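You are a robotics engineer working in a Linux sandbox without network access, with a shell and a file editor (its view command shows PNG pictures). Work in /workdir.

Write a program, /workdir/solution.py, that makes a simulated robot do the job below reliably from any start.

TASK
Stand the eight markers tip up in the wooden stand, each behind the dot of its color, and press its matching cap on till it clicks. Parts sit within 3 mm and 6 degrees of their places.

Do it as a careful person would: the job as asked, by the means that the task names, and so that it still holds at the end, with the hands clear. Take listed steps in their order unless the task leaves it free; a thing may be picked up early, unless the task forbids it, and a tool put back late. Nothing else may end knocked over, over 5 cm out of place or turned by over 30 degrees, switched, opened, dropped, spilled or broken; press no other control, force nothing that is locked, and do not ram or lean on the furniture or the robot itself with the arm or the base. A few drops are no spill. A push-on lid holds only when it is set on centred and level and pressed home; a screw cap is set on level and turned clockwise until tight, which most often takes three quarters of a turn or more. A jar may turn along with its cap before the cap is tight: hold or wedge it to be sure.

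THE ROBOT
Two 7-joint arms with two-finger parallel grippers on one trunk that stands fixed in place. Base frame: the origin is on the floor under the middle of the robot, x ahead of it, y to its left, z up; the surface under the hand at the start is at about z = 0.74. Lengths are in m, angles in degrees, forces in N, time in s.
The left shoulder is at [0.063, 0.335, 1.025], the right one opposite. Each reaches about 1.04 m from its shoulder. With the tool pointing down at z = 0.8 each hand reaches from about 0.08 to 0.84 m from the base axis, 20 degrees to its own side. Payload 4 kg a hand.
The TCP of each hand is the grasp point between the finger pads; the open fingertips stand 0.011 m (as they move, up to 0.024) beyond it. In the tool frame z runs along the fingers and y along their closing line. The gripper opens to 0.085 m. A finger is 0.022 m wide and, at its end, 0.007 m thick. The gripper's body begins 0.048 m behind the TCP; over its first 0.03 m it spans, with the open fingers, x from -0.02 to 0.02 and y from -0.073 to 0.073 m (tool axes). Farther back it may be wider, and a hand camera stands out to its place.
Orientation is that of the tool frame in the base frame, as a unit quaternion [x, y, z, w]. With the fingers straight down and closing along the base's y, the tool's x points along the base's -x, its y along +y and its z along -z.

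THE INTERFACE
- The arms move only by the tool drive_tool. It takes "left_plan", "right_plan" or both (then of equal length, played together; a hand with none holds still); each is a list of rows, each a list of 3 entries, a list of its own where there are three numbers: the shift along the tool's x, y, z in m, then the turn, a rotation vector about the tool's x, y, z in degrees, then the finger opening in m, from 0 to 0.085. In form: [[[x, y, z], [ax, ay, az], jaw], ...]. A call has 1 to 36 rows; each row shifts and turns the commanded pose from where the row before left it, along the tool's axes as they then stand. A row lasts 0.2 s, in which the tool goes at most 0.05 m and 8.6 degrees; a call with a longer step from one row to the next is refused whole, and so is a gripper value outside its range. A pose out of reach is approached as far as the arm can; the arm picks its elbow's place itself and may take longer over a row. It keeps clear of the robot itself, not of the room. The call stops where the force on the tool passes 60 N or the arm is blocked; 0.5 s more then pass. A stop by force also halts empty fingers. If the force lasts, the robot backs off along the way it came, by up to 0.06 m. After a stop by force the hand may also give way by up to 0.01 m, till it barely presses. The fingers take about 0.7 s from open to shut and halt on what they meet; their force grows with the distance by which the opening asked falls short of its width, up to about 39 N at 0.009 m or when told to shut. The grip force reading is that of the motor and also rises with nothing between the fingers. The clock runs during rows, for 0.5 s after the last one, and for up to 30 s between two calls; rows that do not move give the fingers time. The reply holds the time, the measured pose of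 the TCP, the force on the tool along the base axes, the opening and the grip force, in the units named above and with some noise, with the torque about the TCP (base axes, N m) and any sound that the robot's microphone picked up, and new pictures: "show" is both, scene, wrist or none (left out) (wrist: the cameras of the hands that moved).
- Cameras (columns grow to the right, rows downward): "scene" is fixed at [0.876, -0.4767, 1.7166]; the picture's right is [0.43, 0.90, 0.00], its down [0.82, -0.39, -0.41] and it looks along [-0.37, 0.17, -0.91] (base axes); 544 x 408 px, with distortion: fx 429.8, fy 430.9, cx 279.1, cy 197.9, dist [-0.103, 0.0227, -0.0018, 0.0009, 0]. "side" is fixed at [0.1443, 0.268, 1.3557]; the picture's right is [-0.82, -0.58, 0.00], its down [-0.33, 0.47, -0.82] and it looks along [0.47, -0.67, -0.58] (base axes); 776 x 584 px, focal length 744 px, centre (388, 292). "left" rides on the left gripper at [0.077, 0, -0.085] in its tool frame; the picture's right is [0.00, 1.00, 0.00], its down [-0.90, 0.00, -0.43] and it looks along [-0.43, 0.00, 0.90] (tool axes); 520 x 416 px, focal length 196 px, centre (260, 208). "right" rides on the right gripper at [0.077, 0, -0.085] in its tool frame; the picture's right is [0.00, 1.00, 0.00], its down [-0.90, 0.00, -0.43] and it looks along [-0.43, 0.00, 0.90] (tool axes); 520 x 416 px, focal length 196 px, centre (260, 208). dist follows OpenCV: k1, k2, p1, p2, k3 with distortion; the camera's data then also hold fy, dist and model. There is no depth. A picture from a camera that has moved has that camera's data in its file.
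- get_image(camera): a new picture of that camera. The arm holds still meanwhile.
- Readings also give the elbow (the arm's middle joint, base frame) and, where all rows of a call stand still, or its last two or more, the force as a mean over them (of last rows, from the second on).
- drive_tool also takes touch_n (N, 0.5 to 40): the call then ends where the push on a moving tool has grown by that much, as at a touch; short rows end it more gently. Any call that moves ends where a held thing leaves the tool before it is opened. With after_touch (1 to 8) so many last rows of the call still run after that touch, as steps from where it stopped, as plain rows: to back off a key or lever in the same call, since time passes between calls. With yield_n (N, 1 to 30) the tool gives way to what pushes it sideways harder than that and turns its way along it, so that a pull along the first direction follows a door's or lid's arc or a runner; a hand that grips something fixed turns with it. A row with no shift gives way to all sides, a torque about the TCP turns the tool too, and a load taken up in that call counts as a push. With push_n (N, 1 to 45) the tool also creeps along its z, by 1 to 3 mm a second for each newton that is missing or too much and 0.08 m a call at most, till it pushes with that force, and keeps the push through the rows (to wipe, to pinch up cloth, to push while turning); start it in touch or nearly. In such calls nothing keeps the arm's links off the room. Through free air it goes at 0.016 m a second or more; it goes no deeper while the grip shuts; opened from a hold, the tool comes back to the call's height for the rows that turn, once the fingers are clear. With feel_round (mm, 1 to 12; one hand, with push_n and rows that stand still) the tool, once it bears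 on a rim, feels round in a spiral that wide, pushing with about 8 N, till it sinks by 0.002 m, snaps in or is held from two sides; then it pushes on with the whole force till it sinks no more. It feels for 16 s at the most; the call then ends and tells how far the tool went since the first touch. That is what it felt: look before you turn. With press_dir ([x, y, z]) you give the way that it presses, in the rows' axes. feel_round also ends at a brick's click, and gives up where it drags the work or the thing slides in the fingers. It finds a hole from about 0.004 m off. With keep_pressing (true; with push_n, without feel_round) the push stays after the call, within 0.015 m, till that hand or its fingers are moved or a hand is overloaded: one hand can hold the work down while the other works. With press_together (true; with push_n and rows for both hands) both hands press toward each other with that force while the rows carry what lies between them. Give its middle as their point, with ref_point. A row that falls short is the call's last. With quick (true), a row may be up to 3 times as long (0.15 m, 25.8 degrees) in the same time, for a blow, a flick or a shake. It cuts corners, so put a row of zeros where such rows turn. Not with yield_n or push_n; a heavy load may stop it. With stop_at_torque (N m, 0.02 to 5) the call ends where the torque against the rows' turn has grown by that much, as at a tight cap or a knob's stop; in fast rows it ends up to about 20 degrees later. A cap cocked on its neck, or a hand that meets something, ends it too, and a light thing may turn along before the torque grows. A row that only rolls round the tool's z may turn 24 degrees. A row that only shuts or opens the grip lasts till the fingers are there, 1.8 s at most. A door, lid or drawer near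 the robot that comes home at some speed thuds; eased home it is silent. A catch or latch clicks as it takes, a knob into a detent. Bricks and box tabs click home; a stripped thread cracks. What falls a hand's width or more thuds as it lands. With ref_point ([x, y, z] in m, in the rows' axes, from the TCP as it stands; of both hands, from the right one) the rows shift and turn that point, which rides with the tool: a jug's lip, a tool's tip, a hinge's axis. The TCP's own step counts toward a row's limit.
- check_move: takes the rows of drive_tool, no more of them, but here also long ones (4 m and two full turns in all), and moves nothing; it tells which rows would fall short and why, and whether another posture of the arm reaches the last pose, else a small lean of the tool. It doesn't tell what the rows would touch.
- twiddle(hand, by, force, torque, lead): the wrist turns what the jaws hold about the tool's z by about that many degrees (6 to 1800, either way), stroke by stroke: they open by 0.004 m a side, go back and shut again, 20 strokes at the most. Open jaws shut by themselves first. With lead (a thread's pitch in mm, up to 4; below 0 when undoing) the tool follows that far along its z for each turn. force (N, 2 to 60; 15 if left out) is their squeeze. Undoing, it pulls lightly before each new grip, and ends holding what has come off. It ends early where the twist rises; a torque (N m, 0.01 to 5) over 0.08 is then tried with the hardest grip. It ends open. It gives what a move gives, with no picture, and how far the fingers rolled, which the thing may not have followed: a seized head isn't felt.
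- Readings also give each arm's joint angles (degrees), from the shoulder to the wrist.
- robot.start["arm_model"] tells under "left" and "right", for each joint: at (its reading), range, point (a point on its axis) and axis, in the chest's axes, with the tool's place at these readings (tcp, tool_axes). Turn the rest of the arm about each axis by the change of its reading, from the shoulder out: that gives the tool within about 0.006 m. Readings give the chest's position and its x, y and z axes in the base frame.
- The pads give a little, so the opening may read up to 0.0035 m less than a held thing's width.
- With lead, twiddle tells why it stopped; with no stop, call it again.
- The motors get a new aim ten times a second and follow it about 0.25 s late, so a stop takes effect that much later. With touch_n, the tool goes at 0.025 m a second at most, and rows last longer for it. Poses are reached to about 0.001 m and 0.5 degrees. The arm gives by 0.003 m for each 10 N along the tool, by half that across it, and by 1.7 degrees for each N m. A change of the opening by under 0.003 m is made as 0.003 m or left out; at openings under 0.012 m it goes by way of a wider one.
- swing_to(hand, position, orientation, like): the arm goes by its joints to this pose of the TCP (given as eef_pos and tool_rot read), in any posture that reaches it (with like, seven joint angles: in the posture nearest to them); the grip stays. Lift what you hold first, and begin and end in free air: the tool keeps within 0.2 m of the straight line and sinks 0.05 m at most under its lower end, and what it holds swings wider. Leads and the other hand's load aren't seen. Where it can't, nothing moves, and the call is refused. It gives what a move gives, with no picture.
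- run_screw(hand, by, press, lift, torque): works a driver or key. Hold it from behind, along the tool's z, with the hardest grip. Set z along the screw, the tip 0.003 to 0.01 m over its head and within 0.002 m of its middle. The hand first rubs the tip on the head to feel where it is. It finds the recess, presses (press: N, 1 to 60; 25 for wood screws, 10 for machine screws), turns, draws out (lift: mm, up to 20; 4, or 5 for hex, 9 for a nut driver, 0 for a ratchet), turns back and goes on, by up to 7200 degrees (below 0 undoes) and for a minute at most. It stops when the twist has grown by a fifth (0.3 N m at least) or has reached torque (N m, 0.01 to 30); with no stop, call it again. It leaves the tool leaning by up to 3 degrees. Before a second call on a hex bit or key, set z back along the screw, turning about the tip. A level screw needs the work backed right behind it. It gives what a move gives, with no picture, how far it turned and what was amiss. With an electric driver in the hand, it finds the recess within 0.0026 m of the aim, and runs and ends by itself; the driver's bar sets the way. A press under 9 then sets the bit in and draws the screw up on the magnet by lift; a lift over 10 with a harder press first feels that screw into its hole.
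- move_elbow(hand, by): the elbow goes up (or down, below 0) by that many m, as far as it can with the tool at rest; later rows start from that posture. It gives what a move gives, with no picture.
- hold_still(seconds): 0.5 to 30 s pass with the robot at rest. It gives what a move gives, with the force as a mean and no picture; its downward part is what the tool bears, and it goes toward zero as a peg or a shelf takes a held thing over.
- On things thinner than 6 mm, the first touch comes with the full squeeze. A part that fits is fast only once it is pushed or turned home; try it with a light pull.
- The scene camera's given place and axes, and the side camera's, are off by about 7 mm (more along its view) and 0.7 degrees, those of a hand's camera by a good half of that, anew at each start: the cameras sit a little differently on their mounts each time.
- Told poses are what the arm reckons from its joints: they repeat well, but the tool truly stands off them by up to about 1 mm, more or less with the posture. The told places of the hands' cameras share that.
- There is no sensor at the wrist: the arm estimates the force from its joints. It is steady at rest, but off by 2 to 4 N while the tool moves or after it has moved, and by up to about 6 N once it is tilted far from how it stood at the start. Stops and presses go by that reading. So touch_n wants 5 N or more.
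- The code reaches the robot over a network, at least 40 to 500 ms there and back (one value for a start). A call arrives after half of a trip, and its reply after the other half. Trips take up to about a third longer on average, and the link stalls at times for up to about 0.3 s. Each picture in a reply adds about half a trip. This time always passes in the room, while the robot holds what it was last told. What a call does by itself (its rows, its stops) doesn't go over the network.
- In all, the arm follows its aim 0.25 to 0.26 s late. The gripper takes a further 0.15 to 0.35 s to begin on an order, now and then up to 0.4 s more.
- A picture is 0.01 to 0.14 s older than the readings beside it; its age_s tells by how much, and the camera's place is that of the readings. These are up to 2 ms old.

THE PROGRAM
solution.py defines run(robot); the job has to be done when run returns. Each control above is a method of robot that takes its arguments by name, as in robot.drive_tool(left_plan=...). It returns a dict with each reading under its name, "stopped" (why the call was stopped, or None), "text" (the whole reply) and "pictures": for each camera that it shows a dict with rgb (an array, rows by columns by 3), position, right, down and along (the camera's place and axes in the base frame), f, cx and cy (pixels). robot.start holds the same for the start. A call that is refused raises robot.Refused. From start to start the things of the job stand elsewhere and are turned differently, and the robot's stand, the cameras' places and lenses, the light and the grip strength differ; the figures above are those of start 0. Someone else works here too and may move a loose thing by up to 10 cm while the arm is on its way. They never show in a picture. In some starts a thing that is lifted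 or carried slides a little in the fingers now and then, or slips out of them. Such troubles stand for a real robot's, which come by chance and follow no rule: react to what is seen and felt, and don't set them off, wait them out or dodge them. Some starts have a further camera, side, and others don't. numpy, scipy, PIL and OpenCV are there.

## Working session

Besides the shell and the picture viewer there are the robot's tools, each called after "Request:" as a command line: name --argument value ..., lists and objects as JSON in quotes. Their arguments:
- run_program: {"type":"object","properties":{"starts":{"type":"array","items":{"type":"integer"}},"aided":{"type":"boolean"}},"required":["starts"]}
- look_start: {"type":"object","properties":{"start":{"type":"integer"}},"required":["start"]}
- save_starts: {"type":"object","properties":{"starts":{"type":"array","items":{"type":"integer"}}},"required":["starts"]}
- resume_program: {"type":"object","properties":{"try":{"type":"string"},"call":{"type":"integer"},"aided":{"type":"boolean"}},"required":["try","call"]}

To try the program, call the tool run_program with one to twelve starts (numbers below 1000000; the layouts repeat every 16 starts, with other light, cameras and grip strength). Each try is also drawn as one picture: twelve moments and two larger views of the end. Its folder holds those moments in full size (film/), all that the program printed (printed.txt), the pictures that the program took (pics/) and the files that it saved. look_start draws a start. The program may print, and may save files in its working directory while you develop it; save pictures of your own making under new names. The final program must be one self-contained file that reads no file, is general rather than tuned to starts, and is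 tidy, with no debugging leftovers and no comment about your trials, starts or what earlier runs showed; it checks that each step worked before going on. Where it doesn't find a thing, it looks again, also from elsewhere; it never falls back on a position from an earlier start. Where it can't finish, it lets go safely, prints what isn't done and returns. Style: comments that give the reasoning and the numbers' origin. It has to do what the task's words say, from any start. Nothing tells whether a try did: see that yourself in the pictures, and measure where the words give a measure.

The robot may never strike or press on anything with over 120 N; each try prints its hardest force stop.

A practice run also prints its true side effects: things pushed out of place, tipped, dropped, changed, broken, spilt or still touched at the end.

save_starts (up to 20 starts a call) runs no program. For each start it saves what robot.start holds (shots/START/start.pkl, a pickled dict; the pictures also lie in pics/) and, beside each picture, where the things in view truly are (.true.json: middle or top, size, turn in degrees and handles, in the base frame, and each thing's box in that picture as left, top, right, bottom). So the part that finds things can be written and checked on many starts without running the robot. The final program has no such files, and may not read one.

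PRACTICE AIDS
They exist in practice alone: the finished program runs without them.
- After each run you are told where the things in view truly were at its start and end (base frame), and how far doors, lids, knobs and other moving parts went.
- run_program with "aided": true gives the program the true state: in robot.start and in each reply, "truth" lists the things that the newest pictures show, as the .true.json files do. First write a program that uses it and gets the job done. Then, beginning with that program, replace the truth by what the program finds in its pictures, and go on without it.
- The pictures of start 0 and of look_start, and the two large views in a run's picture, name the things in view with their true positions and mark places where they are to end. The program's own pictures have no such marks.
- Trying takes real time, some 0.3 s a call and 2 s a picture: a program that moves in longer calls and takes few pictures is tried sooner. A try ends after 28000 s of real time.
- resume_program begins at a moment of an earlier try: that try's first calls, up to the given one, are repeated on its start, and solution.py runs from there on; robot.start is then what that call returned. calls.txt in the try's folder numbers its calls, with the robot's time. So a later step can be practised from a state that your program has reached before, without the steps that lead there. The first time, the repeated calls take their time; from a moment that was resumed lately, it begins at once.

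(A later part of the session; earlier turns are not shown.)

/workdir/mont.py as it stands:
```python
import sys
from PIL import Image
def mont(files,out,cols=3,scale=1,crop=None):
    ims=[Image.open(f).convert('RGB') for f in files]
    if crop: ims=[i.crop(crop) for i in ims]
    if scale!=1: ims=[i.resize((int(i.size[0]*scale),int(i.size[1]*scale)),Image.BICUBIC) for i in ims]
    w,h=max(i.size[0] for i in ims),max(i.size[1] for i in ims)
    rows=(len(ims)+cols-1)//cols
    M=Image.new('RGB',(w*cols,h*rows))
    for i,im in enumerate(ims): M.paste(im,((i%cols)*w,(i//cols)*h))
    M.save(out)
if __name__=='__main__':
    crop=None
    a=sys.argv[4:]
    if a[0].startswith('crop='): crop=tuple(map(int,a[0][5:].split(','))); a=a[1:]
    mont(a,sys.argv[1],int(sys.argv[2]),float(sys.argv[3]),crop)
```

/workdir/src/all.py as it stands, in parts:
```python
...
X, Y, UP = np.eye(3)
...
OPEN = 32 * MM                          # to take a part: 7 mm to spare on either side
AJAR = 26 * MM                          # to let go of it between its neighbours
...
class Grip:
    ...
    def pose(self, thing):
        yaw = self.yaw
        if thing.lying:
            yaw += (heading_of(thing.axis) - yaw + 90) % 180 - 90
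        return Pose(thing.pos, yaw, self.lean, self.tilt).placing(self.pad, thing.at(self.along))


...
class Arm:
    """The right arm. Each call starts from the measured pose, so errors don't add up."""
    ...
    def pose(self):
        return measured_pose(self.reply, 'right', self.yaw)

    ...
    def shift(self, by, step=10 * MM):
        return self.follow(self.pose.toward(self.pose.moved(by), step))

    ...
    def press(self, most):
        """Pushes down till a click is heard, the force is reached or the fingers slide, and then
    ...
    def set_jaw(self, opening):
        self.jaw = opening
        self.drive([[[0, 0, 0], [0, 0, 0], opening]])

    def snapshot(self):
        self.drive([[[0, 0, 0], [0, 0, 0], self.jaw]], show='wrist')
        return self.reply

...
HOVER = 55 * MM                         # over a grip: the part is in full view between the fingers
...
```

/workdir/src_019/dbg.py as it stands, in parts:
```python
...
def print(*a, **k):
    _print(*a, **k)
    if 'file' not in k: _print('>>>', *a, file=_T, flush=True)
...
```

```bash
cd /workdir; ls runs/020_start206 runs/020_start206/film; ls runs/020_start206/pics | wc -l; head -5 runs/020_start206/calls.txt; cat runs/020_start206/printed.txt; tail -150 runs/020_start206/calls.txt | cut -c1-200
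```

```text
runs/020_start206:
calls.txt
film
film.png
pics
printed.txt
solution.py

runs/020_start206/film:
00_0s.png
01_43s.png
02_83s.png
03_121s.png
04_179s.png
05_253s.png
06_394s.png
07_557s.png
08_727s.png
09_852s.png
10_994s.png
11_1137s.png
266
1 3.8 s drive_tool
2 9.0 s drive_tool
3 9.8 s drive_tool
4 12.2 s drive_tool
5 13.1 s drive_tool
Not done: the green cap was not heard to click
533 918.8 s drive_tool
534 919.8 s drive_tool
535 920.8 s drive_tool
536 921.8 s drive_tool
537 922.9 s drive_tool
538 924.0 s drive_tool
539 925.0 s drive_tool
540 926.0 s drive_tool
541 927.2 s drive_tool
542 929.0 s drive_tool
543 930.2 s drive_tool
544 933.3 s drive_tool
545 934.1 s drive_tool
546 935.6 s drive_tool
547 937.0 s drive_tool
548 937.8 s drive_tool
549 938.6 s drive_tool
550 940.8 s drive_tool
551 941.8 s drive_tool
552 942.8 s drive_tool
553 943.8 s drive_tool
554 944.8 s drive_tool
555 945.8 s drive_tool
556 946.8 s drive_tool
557 947.8 s drive_tool
558 948.8 s drive_tool
559 949.8 s drive_tool
560 951.0 s drive_tool
561 952.8 s drive_tool
562 958.1 s drive_tool
563 958.9 s drive_tool
564 961.2 s drive_tool
565 962.0 s drive_tool
566 967.1 s drive_tool
567 967.9 s drive_tool
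568 969.4 s drive_tool
569 970.7 s drive_tool
570 971.5 s drive_tool
571 972.3 s drive_tool
572 974.5 s drive_tool
573 975.5 s drive_tool
574 976.5 s drive_tool
575 977.5 s drive_tool
576 978.6 s drive_tool
577 979.8 s drive_tool
578 980.8 s drive_tool
579 981.8 s drive_tool
580 982.8 s drive_tool
581 983.8 s drive_tool
582 984.8 s drive_tool
583 986.0 s drive_tool
584 987.8 s drive_tool
585 993.0 s drive_tool
586 993.8 s drive_tool
587 996.1 s drive_tool
588 997.0 s drive_tool
589 997.4 s check_move
590 1000.0 s drive_tool
591 1000.8 s drive_tool
592 1003.1 s drive_tool
593 1003.9 s drive_tool
594 1005.2 s drive_tool
595 1006.0 s drive_tool
596 1006.8 s drive_tool
597 1009.4 s drive_tool
598 1010.6 s drive_tool
599 1012.0 s drive_tool
600 1012.1 s check_move
601 1016.8 s drive_tool
602 1017.6 s drive_tool
603 1019.3 s drive_tool
604 1020.1 s drive_tool
605 1021.3 s drive_tool
606 1022.1 s drive_tool
607 1022.9 s drive_tool
608 1025.9 s drive_tool
609 1026.9 s drive_tool
610 1027.9 s drive_tool
611 1028.9 s drive_tool
612 1029.7 s drive_tool
613 1031.3 s drive_tool
614 1033.1 s drive_tool
615 1034.3 s drive_tool
616 1034.5 s check_move
617 1037.2 s drive_tool
618 1038.0 s drive_tool
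619 1040.3 s drive_tool
620 1041.1 s drive_tool
621 1042.4 s drive_tool
622 1045.0 s drive_tool
623 1046.4 s drive_tool
624 1047.9 s drive_tool
625 1048.1 s check_move
626 1051.9 s drive_tool
627 1052.7 s drive_tool
628 1054.4 s drive_tool
629 1055.2 s drive_tool
630 1056.1 s drive_tool
631 1059.2 s drive_tool
632 1060.2 s drive_tool
633 1061.2 s drive_tool
634 1062.2 s drive_tool
635 1063.2 s drive_tool
636 1064.2 s drive_tool
637 1065.2 s drive_tool
638 1066.2 s drive_tool
639 1067.2 s drive_tool
640 1068.8 s drive_tool
641 1070.6 s drive_tool
642 1071.8 s drive_tool
643 1072.2 s check_move
644 1077.5 s drive_tool
645 1078.3 s drive_tool
646 1079.6 s drive_tool
647 1080.4 s drive_tool
648 1081.2 s drive_tool
649 1083.8 s drive_tool
650 1085.0 s drive_tool
651 1086.3 s drive_tool
652 1086.5 s check_move
653 1092.4 s drive_tool
654 1093.2 s drive_tool
655 1094.9 s drive_tool
656 1095.7 s drive_tool
657 1096.6 s drive_tool
658 1097.4 s drive_tool
659 1098.2 s drive_tool
660 1101.2 s drive_tool
661 1102.2 s drive_tool
662 1103.2 s drive_tool
663 1104.2 s drive_tool
664 1105.2 s drive_tool
665 1106.2 s drive_tool
666 1107.2 s drive_tool
667 1108.8 s drive_tool
668 1110.6 s drive_tool
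669 1111.7 s drive_tool
670 1115.8 s drive_tool
671 1116.6 s drive_tool
672 1118.9 s drive_tool
673 1119.7 s drive_tool
674 1122.2 s drive_tool
675 1123.0 s drive_tool
676 1125.5 s drive_tool
677 1126.3 s drive_tool
678 1128.7 s drive_tool
679 1129.5 s drive_tool
680 1131.9 s drive_tool
681 1132.7 s drive_tool
682 1137.3 s drive_tool
```

View /workdir/runs/020_start206/film.png

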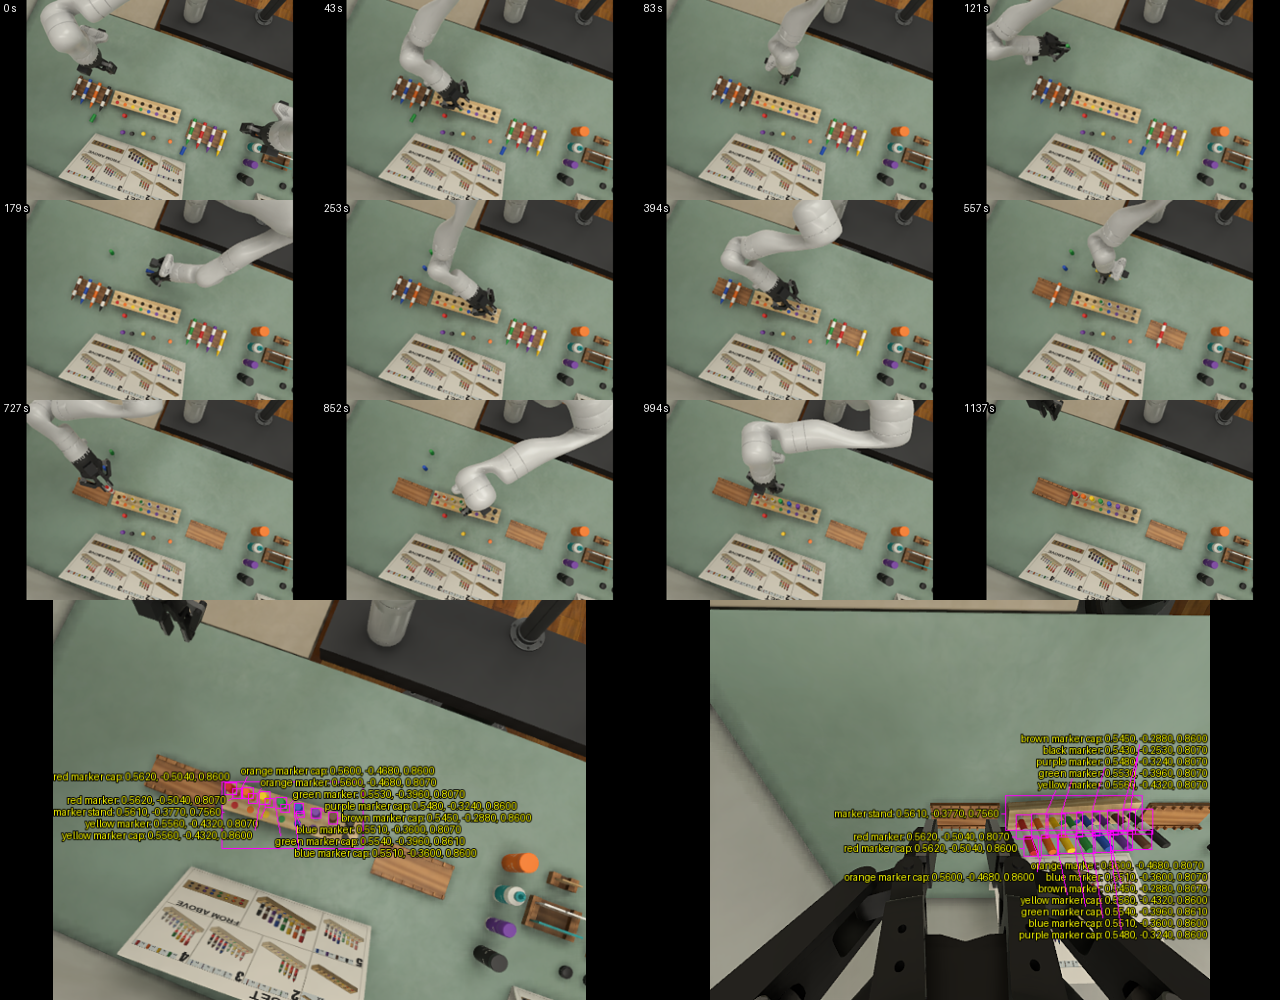

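```bash
cd /workdir && sed -n 505,552p runs/020_start206/calls.txt | tr '\n' ';'; echo; ls runs/020_start206/pics | tail -70 | tr '\n' ' '; cat src/dbg.py; cat exp/mkresume.py
```

```text
505 878.6 s drive_tool;506 881.6 s drive_tool;507 882.6 s drive_tool;508 883.6 s drive_tool;509 884.6 s drive_tool;510 885.4 s drive_tool;511 887.3 s drive_tool;512 889.1 s drive_tool;513 890.1 s drive_tool;514 890.3 s check_move;515 893.5 s drive_tool;516 894.3 s drive_tool;517 896.5 s drive_tool;518 897.4 s drive_tool;519 898.6 s drive_tool;520 901.2 s drive_tool;521 902.6 s drive_tool;522 904.0 s drive_tool;523 904.2 s check_move;524 908.2 s drive_tool;525 909.0 s drive_tool;526 910.7 s drive_tool;527 911.5 s drive_tool;528 912.4 s drive_tool;529 913.2 s drive_tool;530 914.0 s drive_tool;531 916.8 s drive_tool;532 917.8 s drive_tool;533 918.8 s drive_tool;534 919.8 s drive_tool;535 920.8 s drive_tool;536 921.8 s drive_tool;537 922.9 s drive_tool;538 924.0 s drive_tool;539 925.0 s drive_tool;540 926.0 s drive_tool;541 927.2 s drive_tool;542 929.0 s drive_tool;543 930.2 s drive_tool;544 933.3 s drive_tool;545 934.1 s drive_tool;546 935.6 s drive_tool;547 937.0 s drive_tool;548 937.8 s drive_tool;549 938.6 s drive_tool;550 940.8 s drive_tool;551 941.8 s drive_tool;552 942.8 s drive_tool;
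543_right.json 543_right.png 552_right.json 552_right.png 554_right.json 554_right.png 565_right.json 565_right.png 568_right.json 568_right.png 571_right.json 571_right.png 578_right.json 578_right.png 580_right.json 580_right.png 596_right.json 596_right.png 598_right.json 598_right.png 617_right.json 617_right.png 619_right.json 619_right.png 621_right.json 621_right.png 640_right.json 640_right.png 643_right.json 643_right.png 646_right.json 646_right.png 648_right.json 648_right.png 657_right.json 657_right.png 659_right.json 659_right.png 670_right.json 670_right.png 673_right.json 673_right.png 675_right.json 675_right.png 683_right.json 683_right.png 685_right.json 685_right.png 698_right.json 698_right.png 701_right.json 701_right.png 710_right.json 710_right.png 712_right.json 712_right.png 726_right.json 726_right.png 728_right.json 728_right.png 730_right.json 730_right.png 732_right.json 732_right.png 734_right.json 734_right.png 736_right.json 736_right.png 738_right.json 738_right.png 

# ======================= development tail (never in the final file)
import pickle, time, traceback
np.set_printoptions(precision=4, suppress=True, linewidth=220)
_T = open('trace.txt', 'w'); _LOG = []; _J = [None]; _N = [0, 0]
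_MAX = 1100
class _Stop(Exception): pass
def _t(*a): print(*a, file=_T, flush=True)
def _f(x):
    if isinstance(x, Thing): return f'<{x.colour} {x.kind} {np.round(x.pos*1e3,1)} {np.round(x.axis,3)} q{x.quality:.2f}>'
    if isinstance(x, Pose): return f'P({np.round(x.pos*1e3,1)} {np.round(x.angles,1)})'
    if isinstance(x, Grip): return f'G({x.yaw:.0f},{x.lean},{x.along*1e3:.0f})'
    if isinstance(x, (list, tuple)): return '[' + ','.join(_f(y) for y in x[:4]) + ']'
    if isinstance(x, (View, Room, Chart)): return type(x).__name__ + str(getattr(x, 'n', ''))
    if isinstance(x, float): return f'{x:.4f}'
    return str(x)[:70]
class _Proxy:
    def __init__(s, r): s.r = r; s.start = r.start; s.Refused = r.Refused; s.truth = {t['name']: t for t in r.start.get('truth', [])}
    def __getattr__(s, name):
        def call(**kw):
            if _N[0] > _MAX: raise _Stop()
            r = getattr(s.r, name)(**kw); _N[0] += 1
            for t in r.get('truth', []) or []: s.truth[t['name']] = t
            e = {k: v for k, v in r.items() if k != 'pictures'}
            e['pictures'] = {c: {**p, 'rgb': cv2.imencode('.png', p['rgb'])[1]} for c, p in (r.get('pictures') or {}).items()}
            _LOG.append((name, kw, e))
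            heard = [l for l in r['text'].split('\n') if 'heard' in l]
            if name == 'check_move':
                if 'fall short' in r['text']: _t('      CHECK', r['text'][:200])
            elif r.get('stopped') or heard or kw.get('touch_n') or abs(np.array(r['right_contact_force'])).max() > 6:
                _t(f'      #{_N[0]} t{r["time_s"]}', r['right_eef_pos'], 'F', r['right_contact_force'], 'w', r['right_gripper_width'], (r.get('stopped') or '')[:90], *heard)
            return r
        return call
def _wrap(cls, name, after=None, args=True):
    fn = getattr(cls, name)
    def w(self, *a, **k):
        if after is None: _t(f'{name} #{_N[0]}', *[_f(x) for x in a]); return fn(self, *a, **k)
        r = fn(self, *a, **k); _t(f'   {name}', *([_f(x) for x in a] if args else []), '->', _f(r), after(self, r, *a)); return r
    setattr(cls, name, w)
def _err(thing):
    if not thing: return ''
    t = _J[0].robot.truth.get({'marker': f'{thing.colour} marker', 'cap': f'{thing.colour} marker cap', 'stand': 'marker stand'}[thing.kind])
    return '' if not t else f'err {np.round((thing.pos - t["centre"] - (thing.kind == "stand") * .016 * UP) * 1e3, 1)} tilt {t["tilt"]}'
_vi = View.__init__
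def _vinit(self, *a): _vi(self, *a); _N[1] += 1; self.n = _N[1]
View.__init__ = _vinit
for _n in 'take put_down set_in_place inspect press_with_fingertips find_mouth recover survey_until let_go unflip search'.split(): _wrap(Job, _n)
_wrap(Job, 'go', lambda j, r, *g: f'J{np.round(j.arm.reply["right_joint angles"]).astype(int).tolist()} t{j.arm.reply["time_s"]}')
_wrap(Job, 'choose', lambda j, r, *a: '', False)
_wrap(Job, 'boxed_in', lambda *a: '')
_cg = Job.check_grip
def _check_grip(self, view):
    b = self.held; _cg(self, view); _t('   grip', _f(view), _f(b), '->', _f(self.held) if self.held is not b else 'KEPT', _err(self.load()[0]))
Job.check_grip = _check_grip
_wrap(Scene, 'find', lambda s, r, *a: _err(r) + ' ' + _f(a[1]) + _f(a[0]), False)
_wrap(Scene, 'find_stand', lambda s, r, *a: _err(r) + ' ' + _f(a[0]), False)
_wrap(Scene, 'is_seated', lambda *a: _f(_LAST[0]))
_wrap(Scene, 'end_brightness', lambda *a: '', False)
_wrap(Scene, 'read_table', lambda s, *a: f'{s.sheets} table {s.table} mount {_J[0].mount} {list(s.slots)}', False)
_wrap(Arm, 'lower_to', lambda *a: '')
_fit = fit; _LAST = [None]
def fit(*a, **k): _LAST[0] = _fit(*a, **k); return _LAST[0]
_ji = Job.__init__
def _jinit(self, r): _ji(self, r); _J[0] = self
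Job.__init__ = _jinit
_print = print
def print(*a, **k):
    _print(*a, **k)
    if 'file' not in k: _print('>>>', *a, file=_T, flush=True)
_run = run
def run(robot):
    t0 = time.time()
    try: _run(_Proxy(robot))
    except _Stop: print('CALL LIMIT')
    except Exception: print(traceback.format_exc()[-1500:])
    finally:
        pickle.dump(_LOG, open('log.pkl', 'wb')); print('calls', _N, 'real', round(time.time() - t0), 'cpu', round(time.process_time()))
# python3 exp/mkresume.py RUN CALL  -> builds solution.py that goes on with the job from that call
exec(open('/workdir/exp/g.py').read())
import os,base64
run,call=sys.argv[1],int(sys.argv[2]); log,R,mount,sc=setup(run); yaw=90; strangers=None
for l in open(f'/workdir/runs/{run}/trace.txt'):
    m=re.match(r'\w+ #(\d+)',l)
    if m and int(m.group(1))>=call: break
    m=re.match(r'\s+find_stand -> (<.*?>)',l)
    if m: sc.stand=T(m.group(1))
    m=re.match(r'\s+is_seated \[(\w+),(\w+)\] \[(.*?)\] -> True',l)
    if m: sc.placed.add(m.group(1,2))
    m=re.match(r'\s+go P\(\[.*?\] \[\s*(\S+)',l)
    if m: yaw=float(m.group(1))
pics=base64.b64encode(pickle.dumps([e['pictures']['right']['rgb'].tobytes() for e in R[1:6]])).decode()
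open('/tmp/resume_tail.py','w').write(f'''
import base64
def _prepare(self):
    sc = self.scene; self.arm.jaw = OPEN; self.arm.yaw = {yaw}; self.mount = np.array({mount.tolist()})
    sc.palette = Palette([cv2.imdecode(np.frombuffer(b, np.uint8), 1).astype(np.float32) for b in pickle.loads(base64.b64decode("{pics}"))])
    sc.table = {sc.table}; sc.slots = dict(zip({list(sc.slots)}, SLOTS)); sc.placed = {sc.placed or 'set()'}
    sc.stand = Thing('stand', 'wood', np.array({sc.stand.pos.tolist()}), np.array({sc.stand.axis.tolist()}))
    for k in sc.placed: self.presses[k].append(True)
    self.survey_until(lambda: True)
Job.prepare = _prepare
_st0 = Job.see_through
Job.see_through = lambda self, step, key: None if step == self.ready_cap and self.scene.placed else _st0(self, step, key)
''')
os.system('./build.sh /tmp/resume_tail.py'); print(sc.placed)
```

```bash
cd /workdir && cat > /tmp/t.py <<'E'

def run(robot):
    arm = Arm(robot); arm.jaw = 0; arm.yaw = 60
    def show(tag):
        r = arm.reply
        print(tag, r['time_s'], r['right_eef_pos'], np.round(arm.pose.angles,1), 'F', r['right_contact_force'], 'M', r['right_moment'], 'w', r['right_gripper_width'], r.get('stopped'), [l for l in r['text'].split('\n') if 'heard' in l])
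    d = arm.drive
    def drive(rows, **k):
        d(rows, **k); show('.')
    arm.drive = drive
    show('start')
    arm.press(28)
    arm.set_jaw(AJAR); arm.shift(HOVER * UP); arm.jaw = OPEN
    arm.snapshot()
E
cat src/all.py /tmp/t.py > solution.py; python3 mont.py v/a.png 3 1 runs/020_start206/pics/{565,568,571,578,580,596,598,617,619}_right.png
```

```text
(no output)
```

Request:
resume_program --try "020_start206" --call 531

```text
start 206: the program ran to its end; ended at 929 s after 11 calls; force stops 0; side effects: none; picture: runs/021_start206/film.png
truly, at the start (base frame, m): marker stand middle [0.56, -0.377, 0.756], turned 94.0 degrees; red marker middle [0.593, -0.108, 0.76], turned -90.0 degrees; orange marker middle [0.593, -0.611, 0.76], turned -90.0 degrees; yellow marker middle [0.593, -0.014, 0.76], turned -90.0 degrees; green marker middle [0.593, -0.155, 0.76], turned -90.0 degrees; blue marker middle [0.593, -0.658, 0.76], turned -90.0 degrees; purple marker middle [0.593, -0.061, 0.76], turned -90.0 degrees; brown marker middle [0.593, -0.705, 0.76], turned -90.0 degrees; black marker middle [0.593, -0.564, 0.76], turned -90.0 degrees; red marker cap middle [0.629, -0.453, 0.759], turned -98.0 degrees; orange marker cap middle [0.663, -0.226, 0.759], turned -126.0 degrees; yellow marker cap middle [0.673, -0.346, 0.759], turned -72.0 degrees; green marker cap middle [0.69, -0.584, 0.749], turned 171.0 degrees; blue marker cap middle [0.681, -0.159, 0.749], turned -7.0 degrees; purple marker cap middle [0.7, -0.434, 0.759], turned -110.0 degrees; brown marker cap middle [0.675, -0.299, 0.759], turned -118.0 degrees
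truly, at the end (base frame, m): marker stand middle [0.56, -0.377, 0.756], turned 94.0 degrees; red marker middle [0.562, -0.503, 0.807], turned -32.0 degrees; orange marker middle [0.56, -0.467, 0.807], turned -61.0 degrees; yellow marker middle [0.557, -0.432, 0.807], turned -76.0 degrees; green marker middle [0.554, -0.396, 0.807], turned -34.0 degrees; blue marker middle [0.551, -0.36, 0.807], turned -65.0 degrees; purple marker middle [0.548, -0.324, 0.807], turned -61.0 degrees; brown marker middle [0.545, -0.288, 0.807], turned -19.0 degrees; black marker middle [0.543, -0.253, 0.807], turned -20.0 degrees; red marker cap middle [0.629, -0.453, 0.759], turned -98.0 degrees; orange marker cap middle [0.663, -0.226, 0.759], turned -126.0 degrees; yellow marker cap middle [0.673, -0.346, 0.759], turned -72.0 degrees; green marker cap middle [0.554, -0.396, 0.861], turned -75.0 degrees; blue marker cap middle [0.551, -0.36, 0.86], turned -92.0 degrees; purple marker cap middle [0.548, -0.324, 0.86], turned -126.0 degrees; brown marker cap middle [0.545, -0.288, 0.86], turned -135.0 degrees
start 916.8 [0.5539, -0.3962, 0.885] [59.7 -0.7  0.1] F [1.2, -0.5, 2.5] M [0.22, 0.07, -0.1] w 0.018 None []
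. 917.8 [0.5539, -0.396, 0.8848] [59.7 -0.7 -0. ] F [0.3, -0.6, 7.6] M [0.19, -0.09, -0.09] w 0.018 None []
. 918.8 [0.5542, -0.3965, 0.8846] [59.8 -0.6 -0.1] F [0.0, -1.1, 12.9] M [0.3, -0.06, -0.11] w 0.018 None []
. 919.8 [0.5549, -0.3965, 0.8845] [59.8 -0.5 -0.2] F [-0.1, -0.8, 18.0] M [0.26, -0.01, -0.12] w 0.018 None []
. 920.8 [0.5552, -0.3973, 0.8843] [59.7 -0.4 -0.4] F [0.2, -0.8, 23.0] M [0.24, 0.03, -0.1] w 0.018 None []
. 921.8 [0.5556, -0.3966, 0.8816] [59.8 -0.3 -0.5] F [0.1, -0.7, 24.1] M [0.27, 0.12, -0.09] w 0.018 None []
. 922.9 [0.5555, -0.3976, 0.8792] [59.8 -0.3 -0.5] F [1.3, -0.2, 23.4] M [0.25, 0.23, -0.13] w 0.018 None []
. 924.0 [0.5559, -0.3974, 0.8765] [59.8 -0.4 -0.5] F [0.9, -0.7, 24.2] M [0.11, 0.34, -0.13] w 0.018 None []
. 925.0 [0.5535, -0.3959, 0.8771] [59.7 -0.7 -0. ] F [1.2, -0.1, 4.1] M [0.09, 0.14, -0.11] w 0.018 None []
. 926.2 [0.5533, -0.3961, 0.8752] [59.7 -0.7 -0. ] F [1.1, 0.0, 0.5] M [0.06, 0.17, -0.18] w 0.0261 None []
. 928.0 [0.5529, -0.3963, 0.9305] [59.7 -0.7 -0. ] F [0.9, -0.5, -1.6] M [0.16, 0.17, -0.28] w 0.0261 None []
. 929.2 [0.5529, -0.3963, 0.9304] [59.7 -0.7 -0. ] F [1.0, -0.4, -1.6] M [0.14, 0.17, -0.28] w 0.0321 None []
```

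View /workdir/v/a.png

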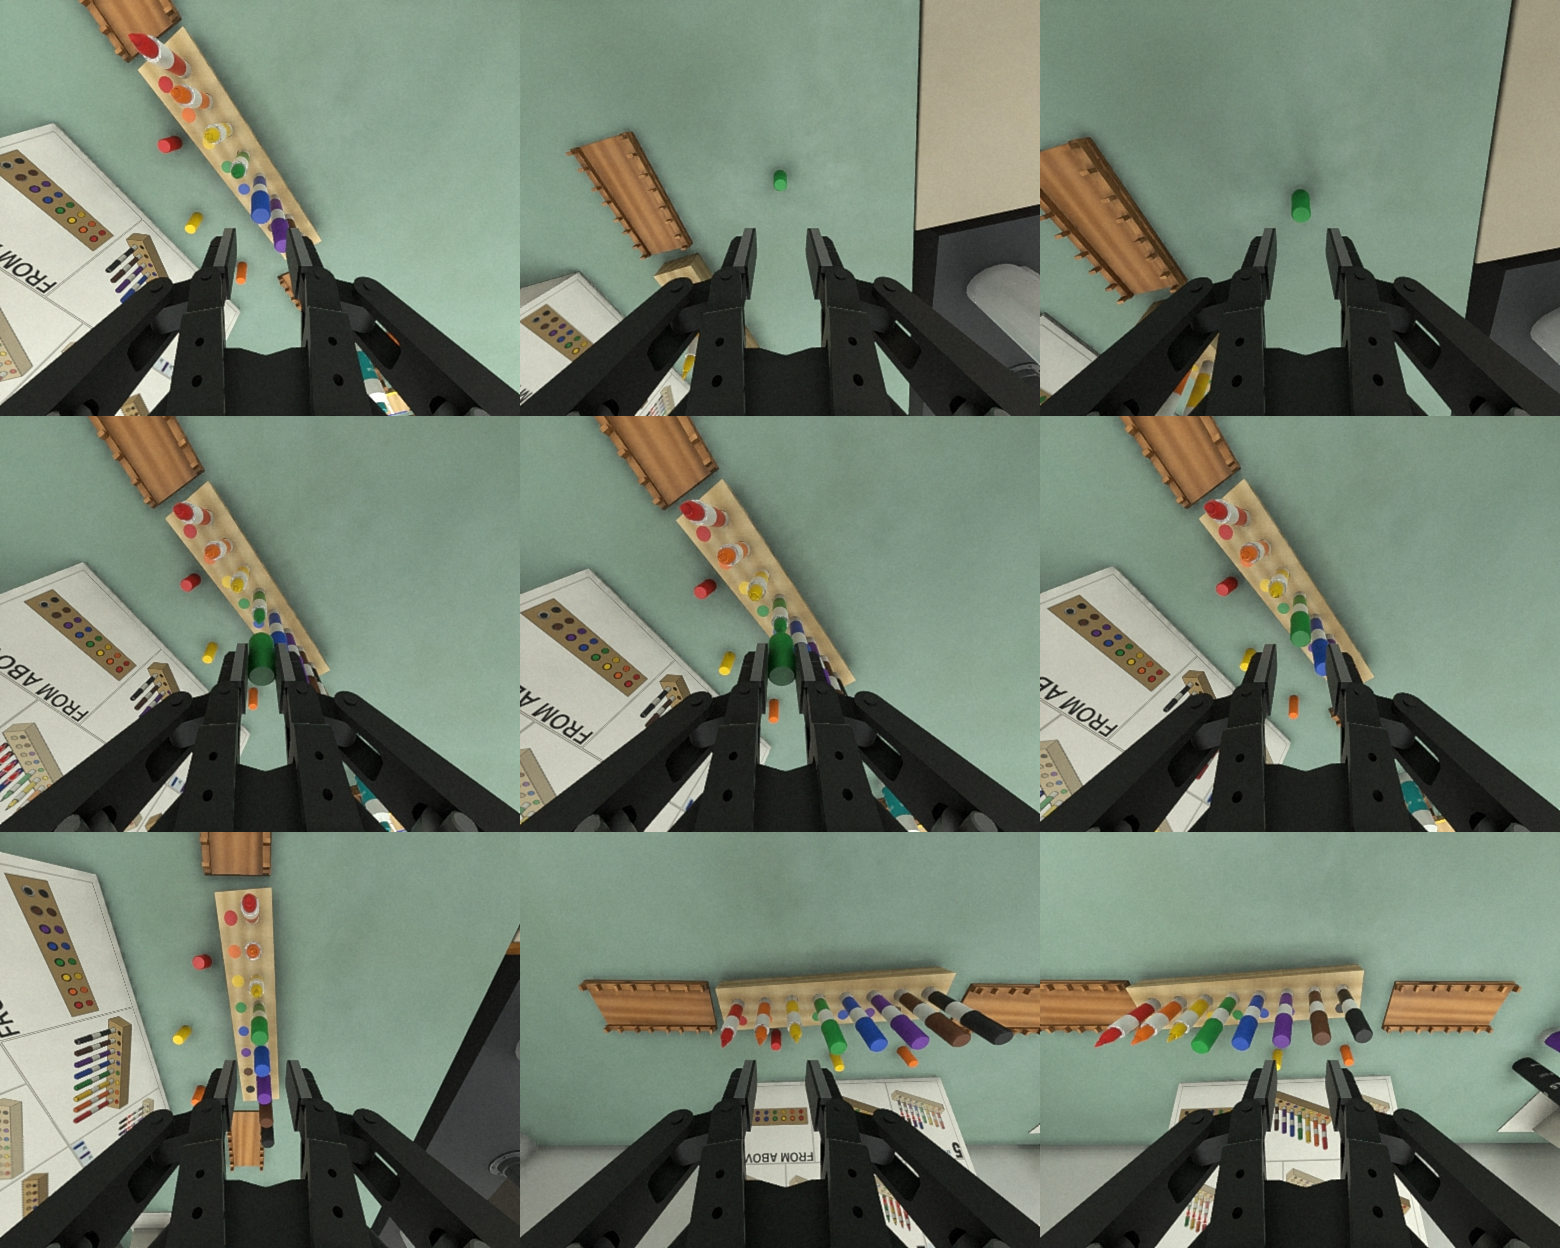

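```bash
cd /workdir && cat > /tmp/t.py <<'E'

def run(robot):
    arm = Arm(robot); arm.jaw = 0; arm.yaw = 90
    def show(tag):
        r = arm.reply
        print(tag, r['time_s'], r['right_eef_pos'], np.round(arm.pose.angles,1), 'F', r['right_contact_force'], 'M', r['right_moment'], 'w', r['right_gripper_width'], r.get('stopped'), [l for l in r['text'].split('\n') if 'heard' in l])
    d = arm.drive
    def drive(rows, **k):
        d(rows, **k); show('.')
    arm.drive = drive
    show('start')
    arm.press(48)
    arm.snapshot()
    arm.press(56)
    arm.shift(HOVER * UP); arm.jaw = OPEN
    arm.snapshot()
E
cat src/all.py /tmp/t.py > solution.py
```

```text
(no output)
```

Request:
resume_program --try "020_start206" --call 550

```text
start 206: the program ran to its end; ended at 967 s after 24 calls; force stops 0; side effects: none; picture: runs/022_start206/film.png
truly, at the start (base frame, m): marker stand middle [0.56, -0.377, 0.756], turned 94.0 degrees; red marker middle [0.593, -0.108, 0.76], turned -90.0 degrees; orange marker middle [0.593, -0.611, 0.76], turned -90.0 degrees; yellow marker middle [0.593, -0.014, 0.76], turned -90.0 degrees; green marker middle [0.593, -0.155, 0.76], turned -90.0 degrees; blue marker middle [0.593, -0.658, 0.76], turned -90.0 degrees; purple marker middle [0.593, -0.061, 0.76], turned -90.0 degrees; brown marker middle [0.593, -0.705, 0.76], turned -90.0 degrees; black marker middle [0.593, -0.564, 0.76], turned -90.0 degrees; red marker cap middle [0.629, -0.453, 0.759], turned -98.0 degrees; orange marker cap middle [0.663, -0.226, 0.759], turned -126.0 degrees; yellow marker cap middle [0.673, -0.346, 0.759], turned -72.0 degrees; green marker cap middle [0.69, -0.584, 0.749], turned 171.0 degrees; blue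 marker cap middle [0.681, -0.159, 0.749], turned -7.0 degrees; purple marker cap middle [0.7, -0.434, 0.759], turned -110.0 degrees; brown marker cap middle [0.675, -0.299, 0.759], turned -118.0 degrees
truly, at the end (base frame, m): marker stand middle [0.561, -0.377, 0.756], turned 94.0 degrees; red marker middle [0.563, -0.503, 0.807], turned -32.0 degrees; orange marker middle [0.56, -0.467, 0.807], turned -61.0 degrees; yellow marker middle [0.557, -0.432, 0.807], turned -76.0 degrees; green marker middle [0.553, -0.396, 0.807], turned -33.0 degrees; blue marker middle [0.551, -0.36, 0.807], turned -65.0 degrees; purple marker middle [0.548, -0.324, 0.807], turned -61.0 degrees; brown marker middle [0.545, -0.288, 0.807], turned -19.0 degrees; black marker middle [0.543, -0.253, 0.807], turned -20.0 degrees; red marker cap middle [0.629, -0.453, 0.759], turned -98.0 degrees; orange marker cap middle [0.663, -0.226, 0.759], turned -126.0 degrees; yellow marker cap middle [0.673, -0.346, 0.759], turned -72.0 degrees; green marker cap middle [0.554, -0.396, 0.861], turned -75.0 degrees; blue marker cap middle [0.551, -0.36, 0.86], turned -92.0 degrees; purple marker cap middle [0.548, -0.324, 0.86], turned -126.0 degrees; brown marker cap middle [0.545, -0.288, 0.86], turned -135.0 degrees
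] [90.   0.  -0.3] F [0.4, 0.1, 10.8] M [0.21, 0.04, -0.08] w 0.0 None []
. 942.8 [0.5543, -0.3966, 0.9039] [90.   0.  -0.5] F [0.6, 0.3, 16.0] M [0.21, 0.16, -0.06] w 0.0 None []
. 943.8 [0.5549, -0.3969, 0.9038] [90.   0.  -0.6] F [0.1, 0.5, 21.7] M [0.21, 0.03, -0.09] w 0.0 None []
. 944.8 [0.5553, -0.397, 0.9037] [90.   0.  -0.8] F [0.1, 0.4, 24.8] M [0.19, 0.07, -0.12] w 0.0 None []
. 945.8 [0.5557, -0.3974, 0.9037] [90.2 -0.  -1. ] F [-0.2, 0.7, 30.2] M [0.19, 0.03, -0.18] w 0.0 None []
. 946.8 [0.5565, -0.397, 0.9034] [90.   0.  -1.1] F [0.1, 0.9, 35.0] M [0.16, 0.12, -0.12] w 0.0 None []
. 947.8 [0.5573, -0.3978, 0.9035] [90.2 -0.  -1.3] F [0.0, 0.7, 39.8] M [0.29, 0.1, -0.07] w 0.0 None []
. 948.8 [0.558, -0.3974, 0.9033] [90.   0.  -1.5] F [0.1, 0.3, 44.9] M [0.29, 0.12, -0.05] w 0.0 None []
. 949.8 [0.5588, -0.3977, 0.9032] [90.   0.1 -1.7] F [0.3, 0.7, 50.0] M [0.33, 0.23, 0.01] w 0.0 None []
. 951.0 [0.554, -0.3961, 0.9041] [90.   0.  -0.2] F [1.7, -0.4, 8.3] M [0.3, 0.31, -0.05] w 0.0 None []
. 951.8 [0.554, -0.3962, 0.9041] [90.   0.  -0.2] F [1.9, -0.1, 8.3] M [0.26, 0.33, -0.07] w 0.0 None []
. 953.0 [0.5542, -0.3961, 0.904] [90.   0.  -0.3] F [1.1, -0.5, 12.3] M [0.32, 0.19, -0.02] w 0.0 None []
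. 954.0 [0.5548, -0.3964, 0.904] [90.   0.  -0.5] F [0.9, -0.5, 16.0] M [0.32, 0.17, 0.0] w 0.0 None []
. 955.1 [0.556, -0.396, 0.9038] [90.  -0.1 -0.6] F [0.6, -0.5, 21.0] M [0.36, 0.16, -0.07] w 0.0 None []
. 956.1 [0.5567, -0.3967, 0.9036] [90.   0.  -0.8] F [0.6, 0.0, 26.4] M [0.36, 0.27, -0.11] w 0.0 None []
. 957.1 [0.5573, -0.3969, 0.9038] [90.  0. -1.] F [1.0, -0.4, 32.1] M [0.3, 0.34, -0.06] w 0.0 None []
. 958.1 [0.5578, -0.3968, 0.9037] [90.  -0.1 -1.2] F [0.5, 0.1, 36.7] M [0.28, 0.31, -0.05] w 0.0 None []
. 959.1 [0.5583, -0.3974, 0.9033] [90.2 -0.  -1.5] F [0.7, 0.4, 41.6] M [0.31, 0.32, -0.08] w 0.0 None []
. 960.1 [0.5593, -0.3975, 0.9032] [90.2 -0.  -1.5] F [0.7, 0.6, 47.1] M [0.29, 0.27, -0.11] w 0.0 None []
. 961.1 [0.5603, -0.3978, 0.9032] [90.   0.1 -1.7] F [0.9, 0.5, 51.6] M [0.35, 0.32, -0.11] w 0.0 None []
. 962.1 [0.5607, -0.3978, 0.9032] [90.   0.1 -2. ] F [0.8, 0.5, 57.6] M [0.38, 0.28, -0.13] w 0.0 None []
. 963.3 [0.5548, -0.396, 0.9041] [90.  -0.2 -0.3] F [1.1, -0.1, 8.8] M [0.23, 0.14, -0.09] w 0.0 None []
. 965.1 [0.5545, -0.3954, 0.9548] [90.  -0.1 -0.1] F [0.5, 0.3, -1.7] M [0.07, 0.04, -0.22] w 0.0 None []
. 966.5 [0.5545, -0.3956, 0.9548] [90.   0.  -0.2] F [0.6, 0.1, -1.7] M [0.1, 0.06, -0.23] w 0.0321 None []
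```

```bash
cd /workdir && cat > /tmp/t.py <<'E'

def run(robot):
    r = robot.get_image(camera='scene')
    for t in (r.get('truth') or []) + robot.start.get('truth', []):
        if 'green' in t['name'] or 'blue' in t['name'] or 'stand' in t['name']: print({k: v for k, v in t.items() if k != 'box'})
    print(robot.start['text'][:600])
E
cat src/all.py /tmp/t.py > solution.py
```

```text
(no output)
```

Request:
resume_program --try "020_start206" --call 543 --aided true

```text
start 206: the program ran to its end; ended at 930 s after 1 calls; force stops 0; side effects: none; picture: runs/023_start206/film.png
truly, at the start (base frame, m): marker stand middle [0.56, -0.377, 0.756], turned 94.0 degrees; red marker middle [0.593, -0.108, 0.76], turned -90.0 degrees; orange marker middle [0.593, -0.611, 0.76], turned -90.0 degrees; yellow marker middle [0.593, -0.014, 0.76], turned -90.0 degrees; green marker middle [0.593, -0.155, 0.76], turned -90.0 degrees; blue marker middle [0.593, -0.658, 0.76], turned -90.0 degrees; purple marker middle [0.593, -0.061, 0.76], turned -90.0 degrees; brown marker middle [0.593, -0.705, 0.76], turned -90.0 degrees; black marker middle [0.593, -0.564, 0.76], turned -90.0 degrees; red marker cap middle [0.629, -0.453, 0.759], turned -98.0 degrees; orange marker cap middle [0.663, -0.226, 0.759], turned -126.0 degrees; yellow marker cap middle [0.673, -0.346, 0.759], turned -72.0 degrees; green marker cap middle [0.69, -0.584, 0.749], turned 171.0 degrees; blue marker cap middle [0.681, -0.159, 0.749], turned -7.0 degrees; purple marker cap middle [0.7, -0.434, 0.759], turned -110.0 degrees; brown marker cap middle [0.675, -0.299, 0.759], turned -118.0 degrees
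truly, at the end (base frame, m): marker stand middle [0.56, -0.377, 0.756], turned 94.0 degrees; red marker middle [0.562, -0.503, 0.807], turned -32.0 degrees; orange marker middle [0.56, -0.467, 0.807], turned -61.0 degrees; yellow marker middle [0.557, -0.432, 0.807], turned -76.0 degrees; green marker middle [0.554, -0.396, 0.807], turned -33.0 degrees; blue marker middle [0.551, -0.36, 0.807], turned -65.0 degrees; purple marker middle [0.548, -0.324, 0.807], turned -61.0 degrees; brown marker middle [0.545, -0.288, 0.807], turned -19.0 degrees; black marker middle [0.543, -0.253, 0.807], turned -20.0 degrees; red marker cap middle [0.629, -0.453, 0.759], turned -98.0 degrees; orange marker cap middle [0.663, -0.226, 0.759], turned -126.0 degrees; yellow marker cap middle [0.673, -0.346, 0.759], turned -72.0 degrees; green marker cap middle [0.554, -0.396, 0.861], turned -75.0 degrees; blue marker cap middle [0.551, -0.36, 0.86], turned -92.0 degrees; purple marker cap middle [0.548, -0.324, 0.86], turned -126.0 degrees; brown marker cap middle [0.545, -0.288, 0.86], turned -135.0 degrees
{'name': 'marker stand', 'centre': [0.56, -0.377, 0.756], 'size': [0.304, 0.064, 0.032], 'yaw': 94.0, 'tilt': 0, 'foot_top_z': [0.74, 0.772]}
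{'name': 'green marker', 'centre': [0.554, -0.396, 0.807], 'size': [0.016, 0.016, 0.122], 'yaw': -33.0, 'tilt': 0, 'foot_top_z': [0.746, 0.868]}
{'name': 'blue marker', 'centre': [0.551, -0.36, 0.807], 'size': [0.016, 0.016, 0.122], 'yaw': -65.0, 'tilt': 0, 'foot_top_z': [0.746, 0.868]}
{'name': 'green marker cap', 'centre': [0.554, -0.396, 0.861], 'size': [0.019, 0.019, 0.038], 'yaw': -75.0, 'tilt': 0, 'foot_top_z': [0.842, 0.88]}
{'name': 'blue marker cap', 'centre': [0.551, -0.36, 0.86], 'size': [0.019, 0.019, 0.038], 'yaw': -92.0, 'tilt': 0, 'foot_top_z': [0.841, 0.879]}
{'name': 'marker stand', 'centre': [0.56, -0.377, 0.756], 'size': [0.304, 0.064, 0.032], 'yaw': 94.0, 'tilt': 0, 'foot_top_z': [0.74, 0.772]}
{'name': 'green marker', 'centre': [0.554, -0.396, 0.807], 'size': [0.016, 0.016, 0.122], 'yaw': -33.0, 'tilt': 0, 'foot_top_z': [0.746, 0.868]}
{'name': 'blue marker', 'centre': [0.551, -0.36, 0.807], 'size': [0.016, 0.016, 0.122], 'yaw': -65.0, 'tilt': 0, 'foot_top_z': [0.746, 0.868]}
{'name': 'green marker cap', 'centre': [0.554, -0.396, 0.861], 'size': [0.019, 0.019, 0.038], 'yaw': -75.0, 'tilt': 0, 'foot_top_z': [0.842, 0.88]}
{'name': 'blue marker cap', 'centre': [0.551, -0.36, 0.86], 'size': [0.019, 0.019, 0.038], 'yaw': -92.0, 'tilt': 0, 'foot_top_z': [0.841, 0.879]}
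time_s: 930.2
left_eef_pos: [0.3601, 0.5499, 1.0999]
left_tool_rot: [-0.706, 0.708, -0.001, -0.001]
left_contact_force: [0.7, -0.3, -0.3]
left_mean force: [0.71, -0.3, -0.3]
left_moment: [0.17, -0.02, -0.01]
left_gripper_width: 0.0852
left_grasp_force: 0.1
left_joint angles: [-29.0, 8.0, 9.0, 88.0, -1.4, 84.2, 128.1]
left_elbow: [0.109, 0.364, 1.4409]
right_eef_pos: [0.5533, -0.3961, 0.9276]
right_tool_rot: [-0.498, 0.867, -0.003, -0.004]
right_contact_force: [0.7, 0.2, -1.2]
right_mean force: [0.7, 0.28, -1.31]
right_moment: [0.05, 0.01, -0.08]
right_gripper_width: 0.0321
right_grasp_force: 0
```

```bash
cd /workdir && grep -l press_with_fingertips runs/*/trace.txt | while read f; do echo $f $(grep -c press_with_fingertips $f) $(grep -c "not heard" $f); done; echo; f=runs/013_start33/trace.txt; grep -A22 "^set_in_place .*\[cap" $f | grep "^set_in\|#" | cut -c1-150 | head -60
```

```text
runs/005_start0/trace.txt 2 0
runs/011_start3/trace.txt 1 0
runs/012_start20/trace.txt 3 0
runs/012_start26/trace.txt 1 0
runs/012_start30/trace.txt 1 0
runs/013_start32/trace.txt 1 0
runs/013_start34/trace.txt 1 0
runs/013_start35/trace.txt 1 0
runs/014_start101/trace.txt 1 0
runs/014_start105/trace.txt 2 0
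runs/014_start106/trace.txt 1 0
runs/014_start107/trace.txt 1 0
runs/017_start111/trace.txt 2 0
runs/017_start112/trace.txt 1 0

set_in_place #380 [cap,red]
      #387 t688.0 [0.606, -0.2396, 0.8854] F [0.2, -2.4, 4.3] w 0.0185 
      #388 t689.0 [0.6065, -0.2397, 0.8853] F [0.1, -2.8, 7.4] w 0.0185 
      #389 t689.9 [0.6062, -0.2405, 0.8851] F [0.1, -4.1, 11.3] w 0.0185 
      #390 t690.9 [0.607, -0.24, 0.8849] F [-0.1, -3.9, 15.4] w 0.0185 
      #391 t692.0 [0.6072, -0.2403, 0.8839] F [-0.5, -3.4, 20.5] w 0.0185  heard: snap
take #395 [cap,orange]
set_in_place #404 [cap,orange]
      #413 t724.4 [0.6053, -0.2764, 0.8863] F [-0.6, -1.9, 5.4] w 0.0185 
      #414 t725.4 [0.6059, -0.2769, 0.886] F [0.1, -2.4, 9.3] w 0.0185 
      #415 t726.3 [0.6059, -0.2771, 0.8851] F [-1.6, -2.2, 13.6] w 0.0185  heard: snap
take #419 [cap,yellow]
set_in_place #430 [cap,yellow]
      #439 t757.4 [0.6032, -0.3126, 0.8861] F [0.7, -2.2, 4.9] w 0.0185 
      #440 t758.4 [0.604, -0.3127, 0.8858] F [1.1, -2.5, 9.9] w 0.0185 
      #441 t759.3 [0.6037, -0.3134, 0.8848] F [-0.7, -1.8, 11.2] w 0.0185  heard: snap
take #445 [cap,green]
set_in_place #454 [cap,green]
      #461 t787.5 [0.6035, -0.3479, 0.8855] F [0.5, -2.5, 4.0] w 0.0185 
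      #462 t788.5 [0.6036, -0.3485, 0.8853] F [-0.5, -1.8, 8.7] w 0.0185 
      #463 t789.5 [0.604, -0.3486, 0.8851] F [-1.0, -2.0, 14.0] w 0.0185 
      #464 t790.4 [0.6041, -0.3487, 0.8849] F [-0.5, -2.6, 17.1] w 0.0185 
      #465 t791.4 [0.6048, -0.349, 0.884] F [-1.0, -1.3, 21.1] w 0.0185  heard: snap
take #469 [cap,blue]
set_in_place #478 [cap,blue]
      #485 t820.6 [0.6026, -0.3845, 0.8861] F [-0.3, -1.6, 5.2] w 0.018 
      #486 t821.5 [0.6026, -0.3843, 0.886] F [0.0, -2.0, 8.6] w 0.018 
      #487 t822.5 [0.6028, -0.3842, 0.885] F [-0.7, -3.6, 12.8] w 0.018  heard: snap
      #488 t823.2 [0.6025, -0.384, 0.8851] F [0.1, -4.0, 6.2] w 0.018 
take #491 [cap,purple]
set_in_place #500 [cap,purple]
      #507 t853.7 [0.601, -0.4205, 0.8856] F [1.5, -3.2, 3.0] w 0.0185 
      #508 t854.7 [0.6013, -0.4207, 0.8853] F [0.5, -3.8, 7.0] w 0.0185 
      #509 t855.6 [0.6014, -0.4209, 0.885] F [0.9, -4.1, 9.5] w 0.0185 
      #510 t856.6 [0.6014, -0.4208, 0.8842] F [0.5, -3.3, 16.1] w 0.0185  heard: snap
take #514 [cap,brown]
set_in_place #524 [cap,brown]
      #533 t887.3 [0.6, -0.4566, 0.8849] F [0.3, -2.9, 5.8] w 0.0185 
      #534 t888.2 [0.6003, -0.4569, 0.8846] F [-1.5, -2.1, 9.2] w 0.0185 
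      #535 t889.2 [0.6004, -0.4569, 0.8843] F [-1.6, -2.1, 13.6] w 0.0185 
      #536 t890.2 [0.6008, -0.4568, 0.8834] F [-2.9, -1.1, 16.5] w 0.0185  heard: snap
take #540 [cap,black]
set_in_place #551 [cap,black]
      #558 t920.3 [0.5984, -0.4932, 0.8847] F [0.1, -3.2, 4.2] w 0.0185 
      #559 t921.2 [0.5982, -0.4933, 0.8845] F [-0.1, -2.5, 9.3] w 0.0185 
      #560 t922.2 [0.5988, -0.4936, 0.8843] F [0.1, -2.3, 13.7] w 0.0185 
      #561 t923.2 [0.6, -0.4944, 0.8843] F [0.6, -2.8, 17.1] w 0.0185 
      #562 t924.1 [0.6005, -0.4946, 0.8841] F [0.5, -2.9, 19.8] w 0.0185 
      #563 t925.2 [0.6004, -0.4948, 0.8825] F [-1.7, -2.1, 23.5] w 0.0185  heard: snap
inspect #567
```

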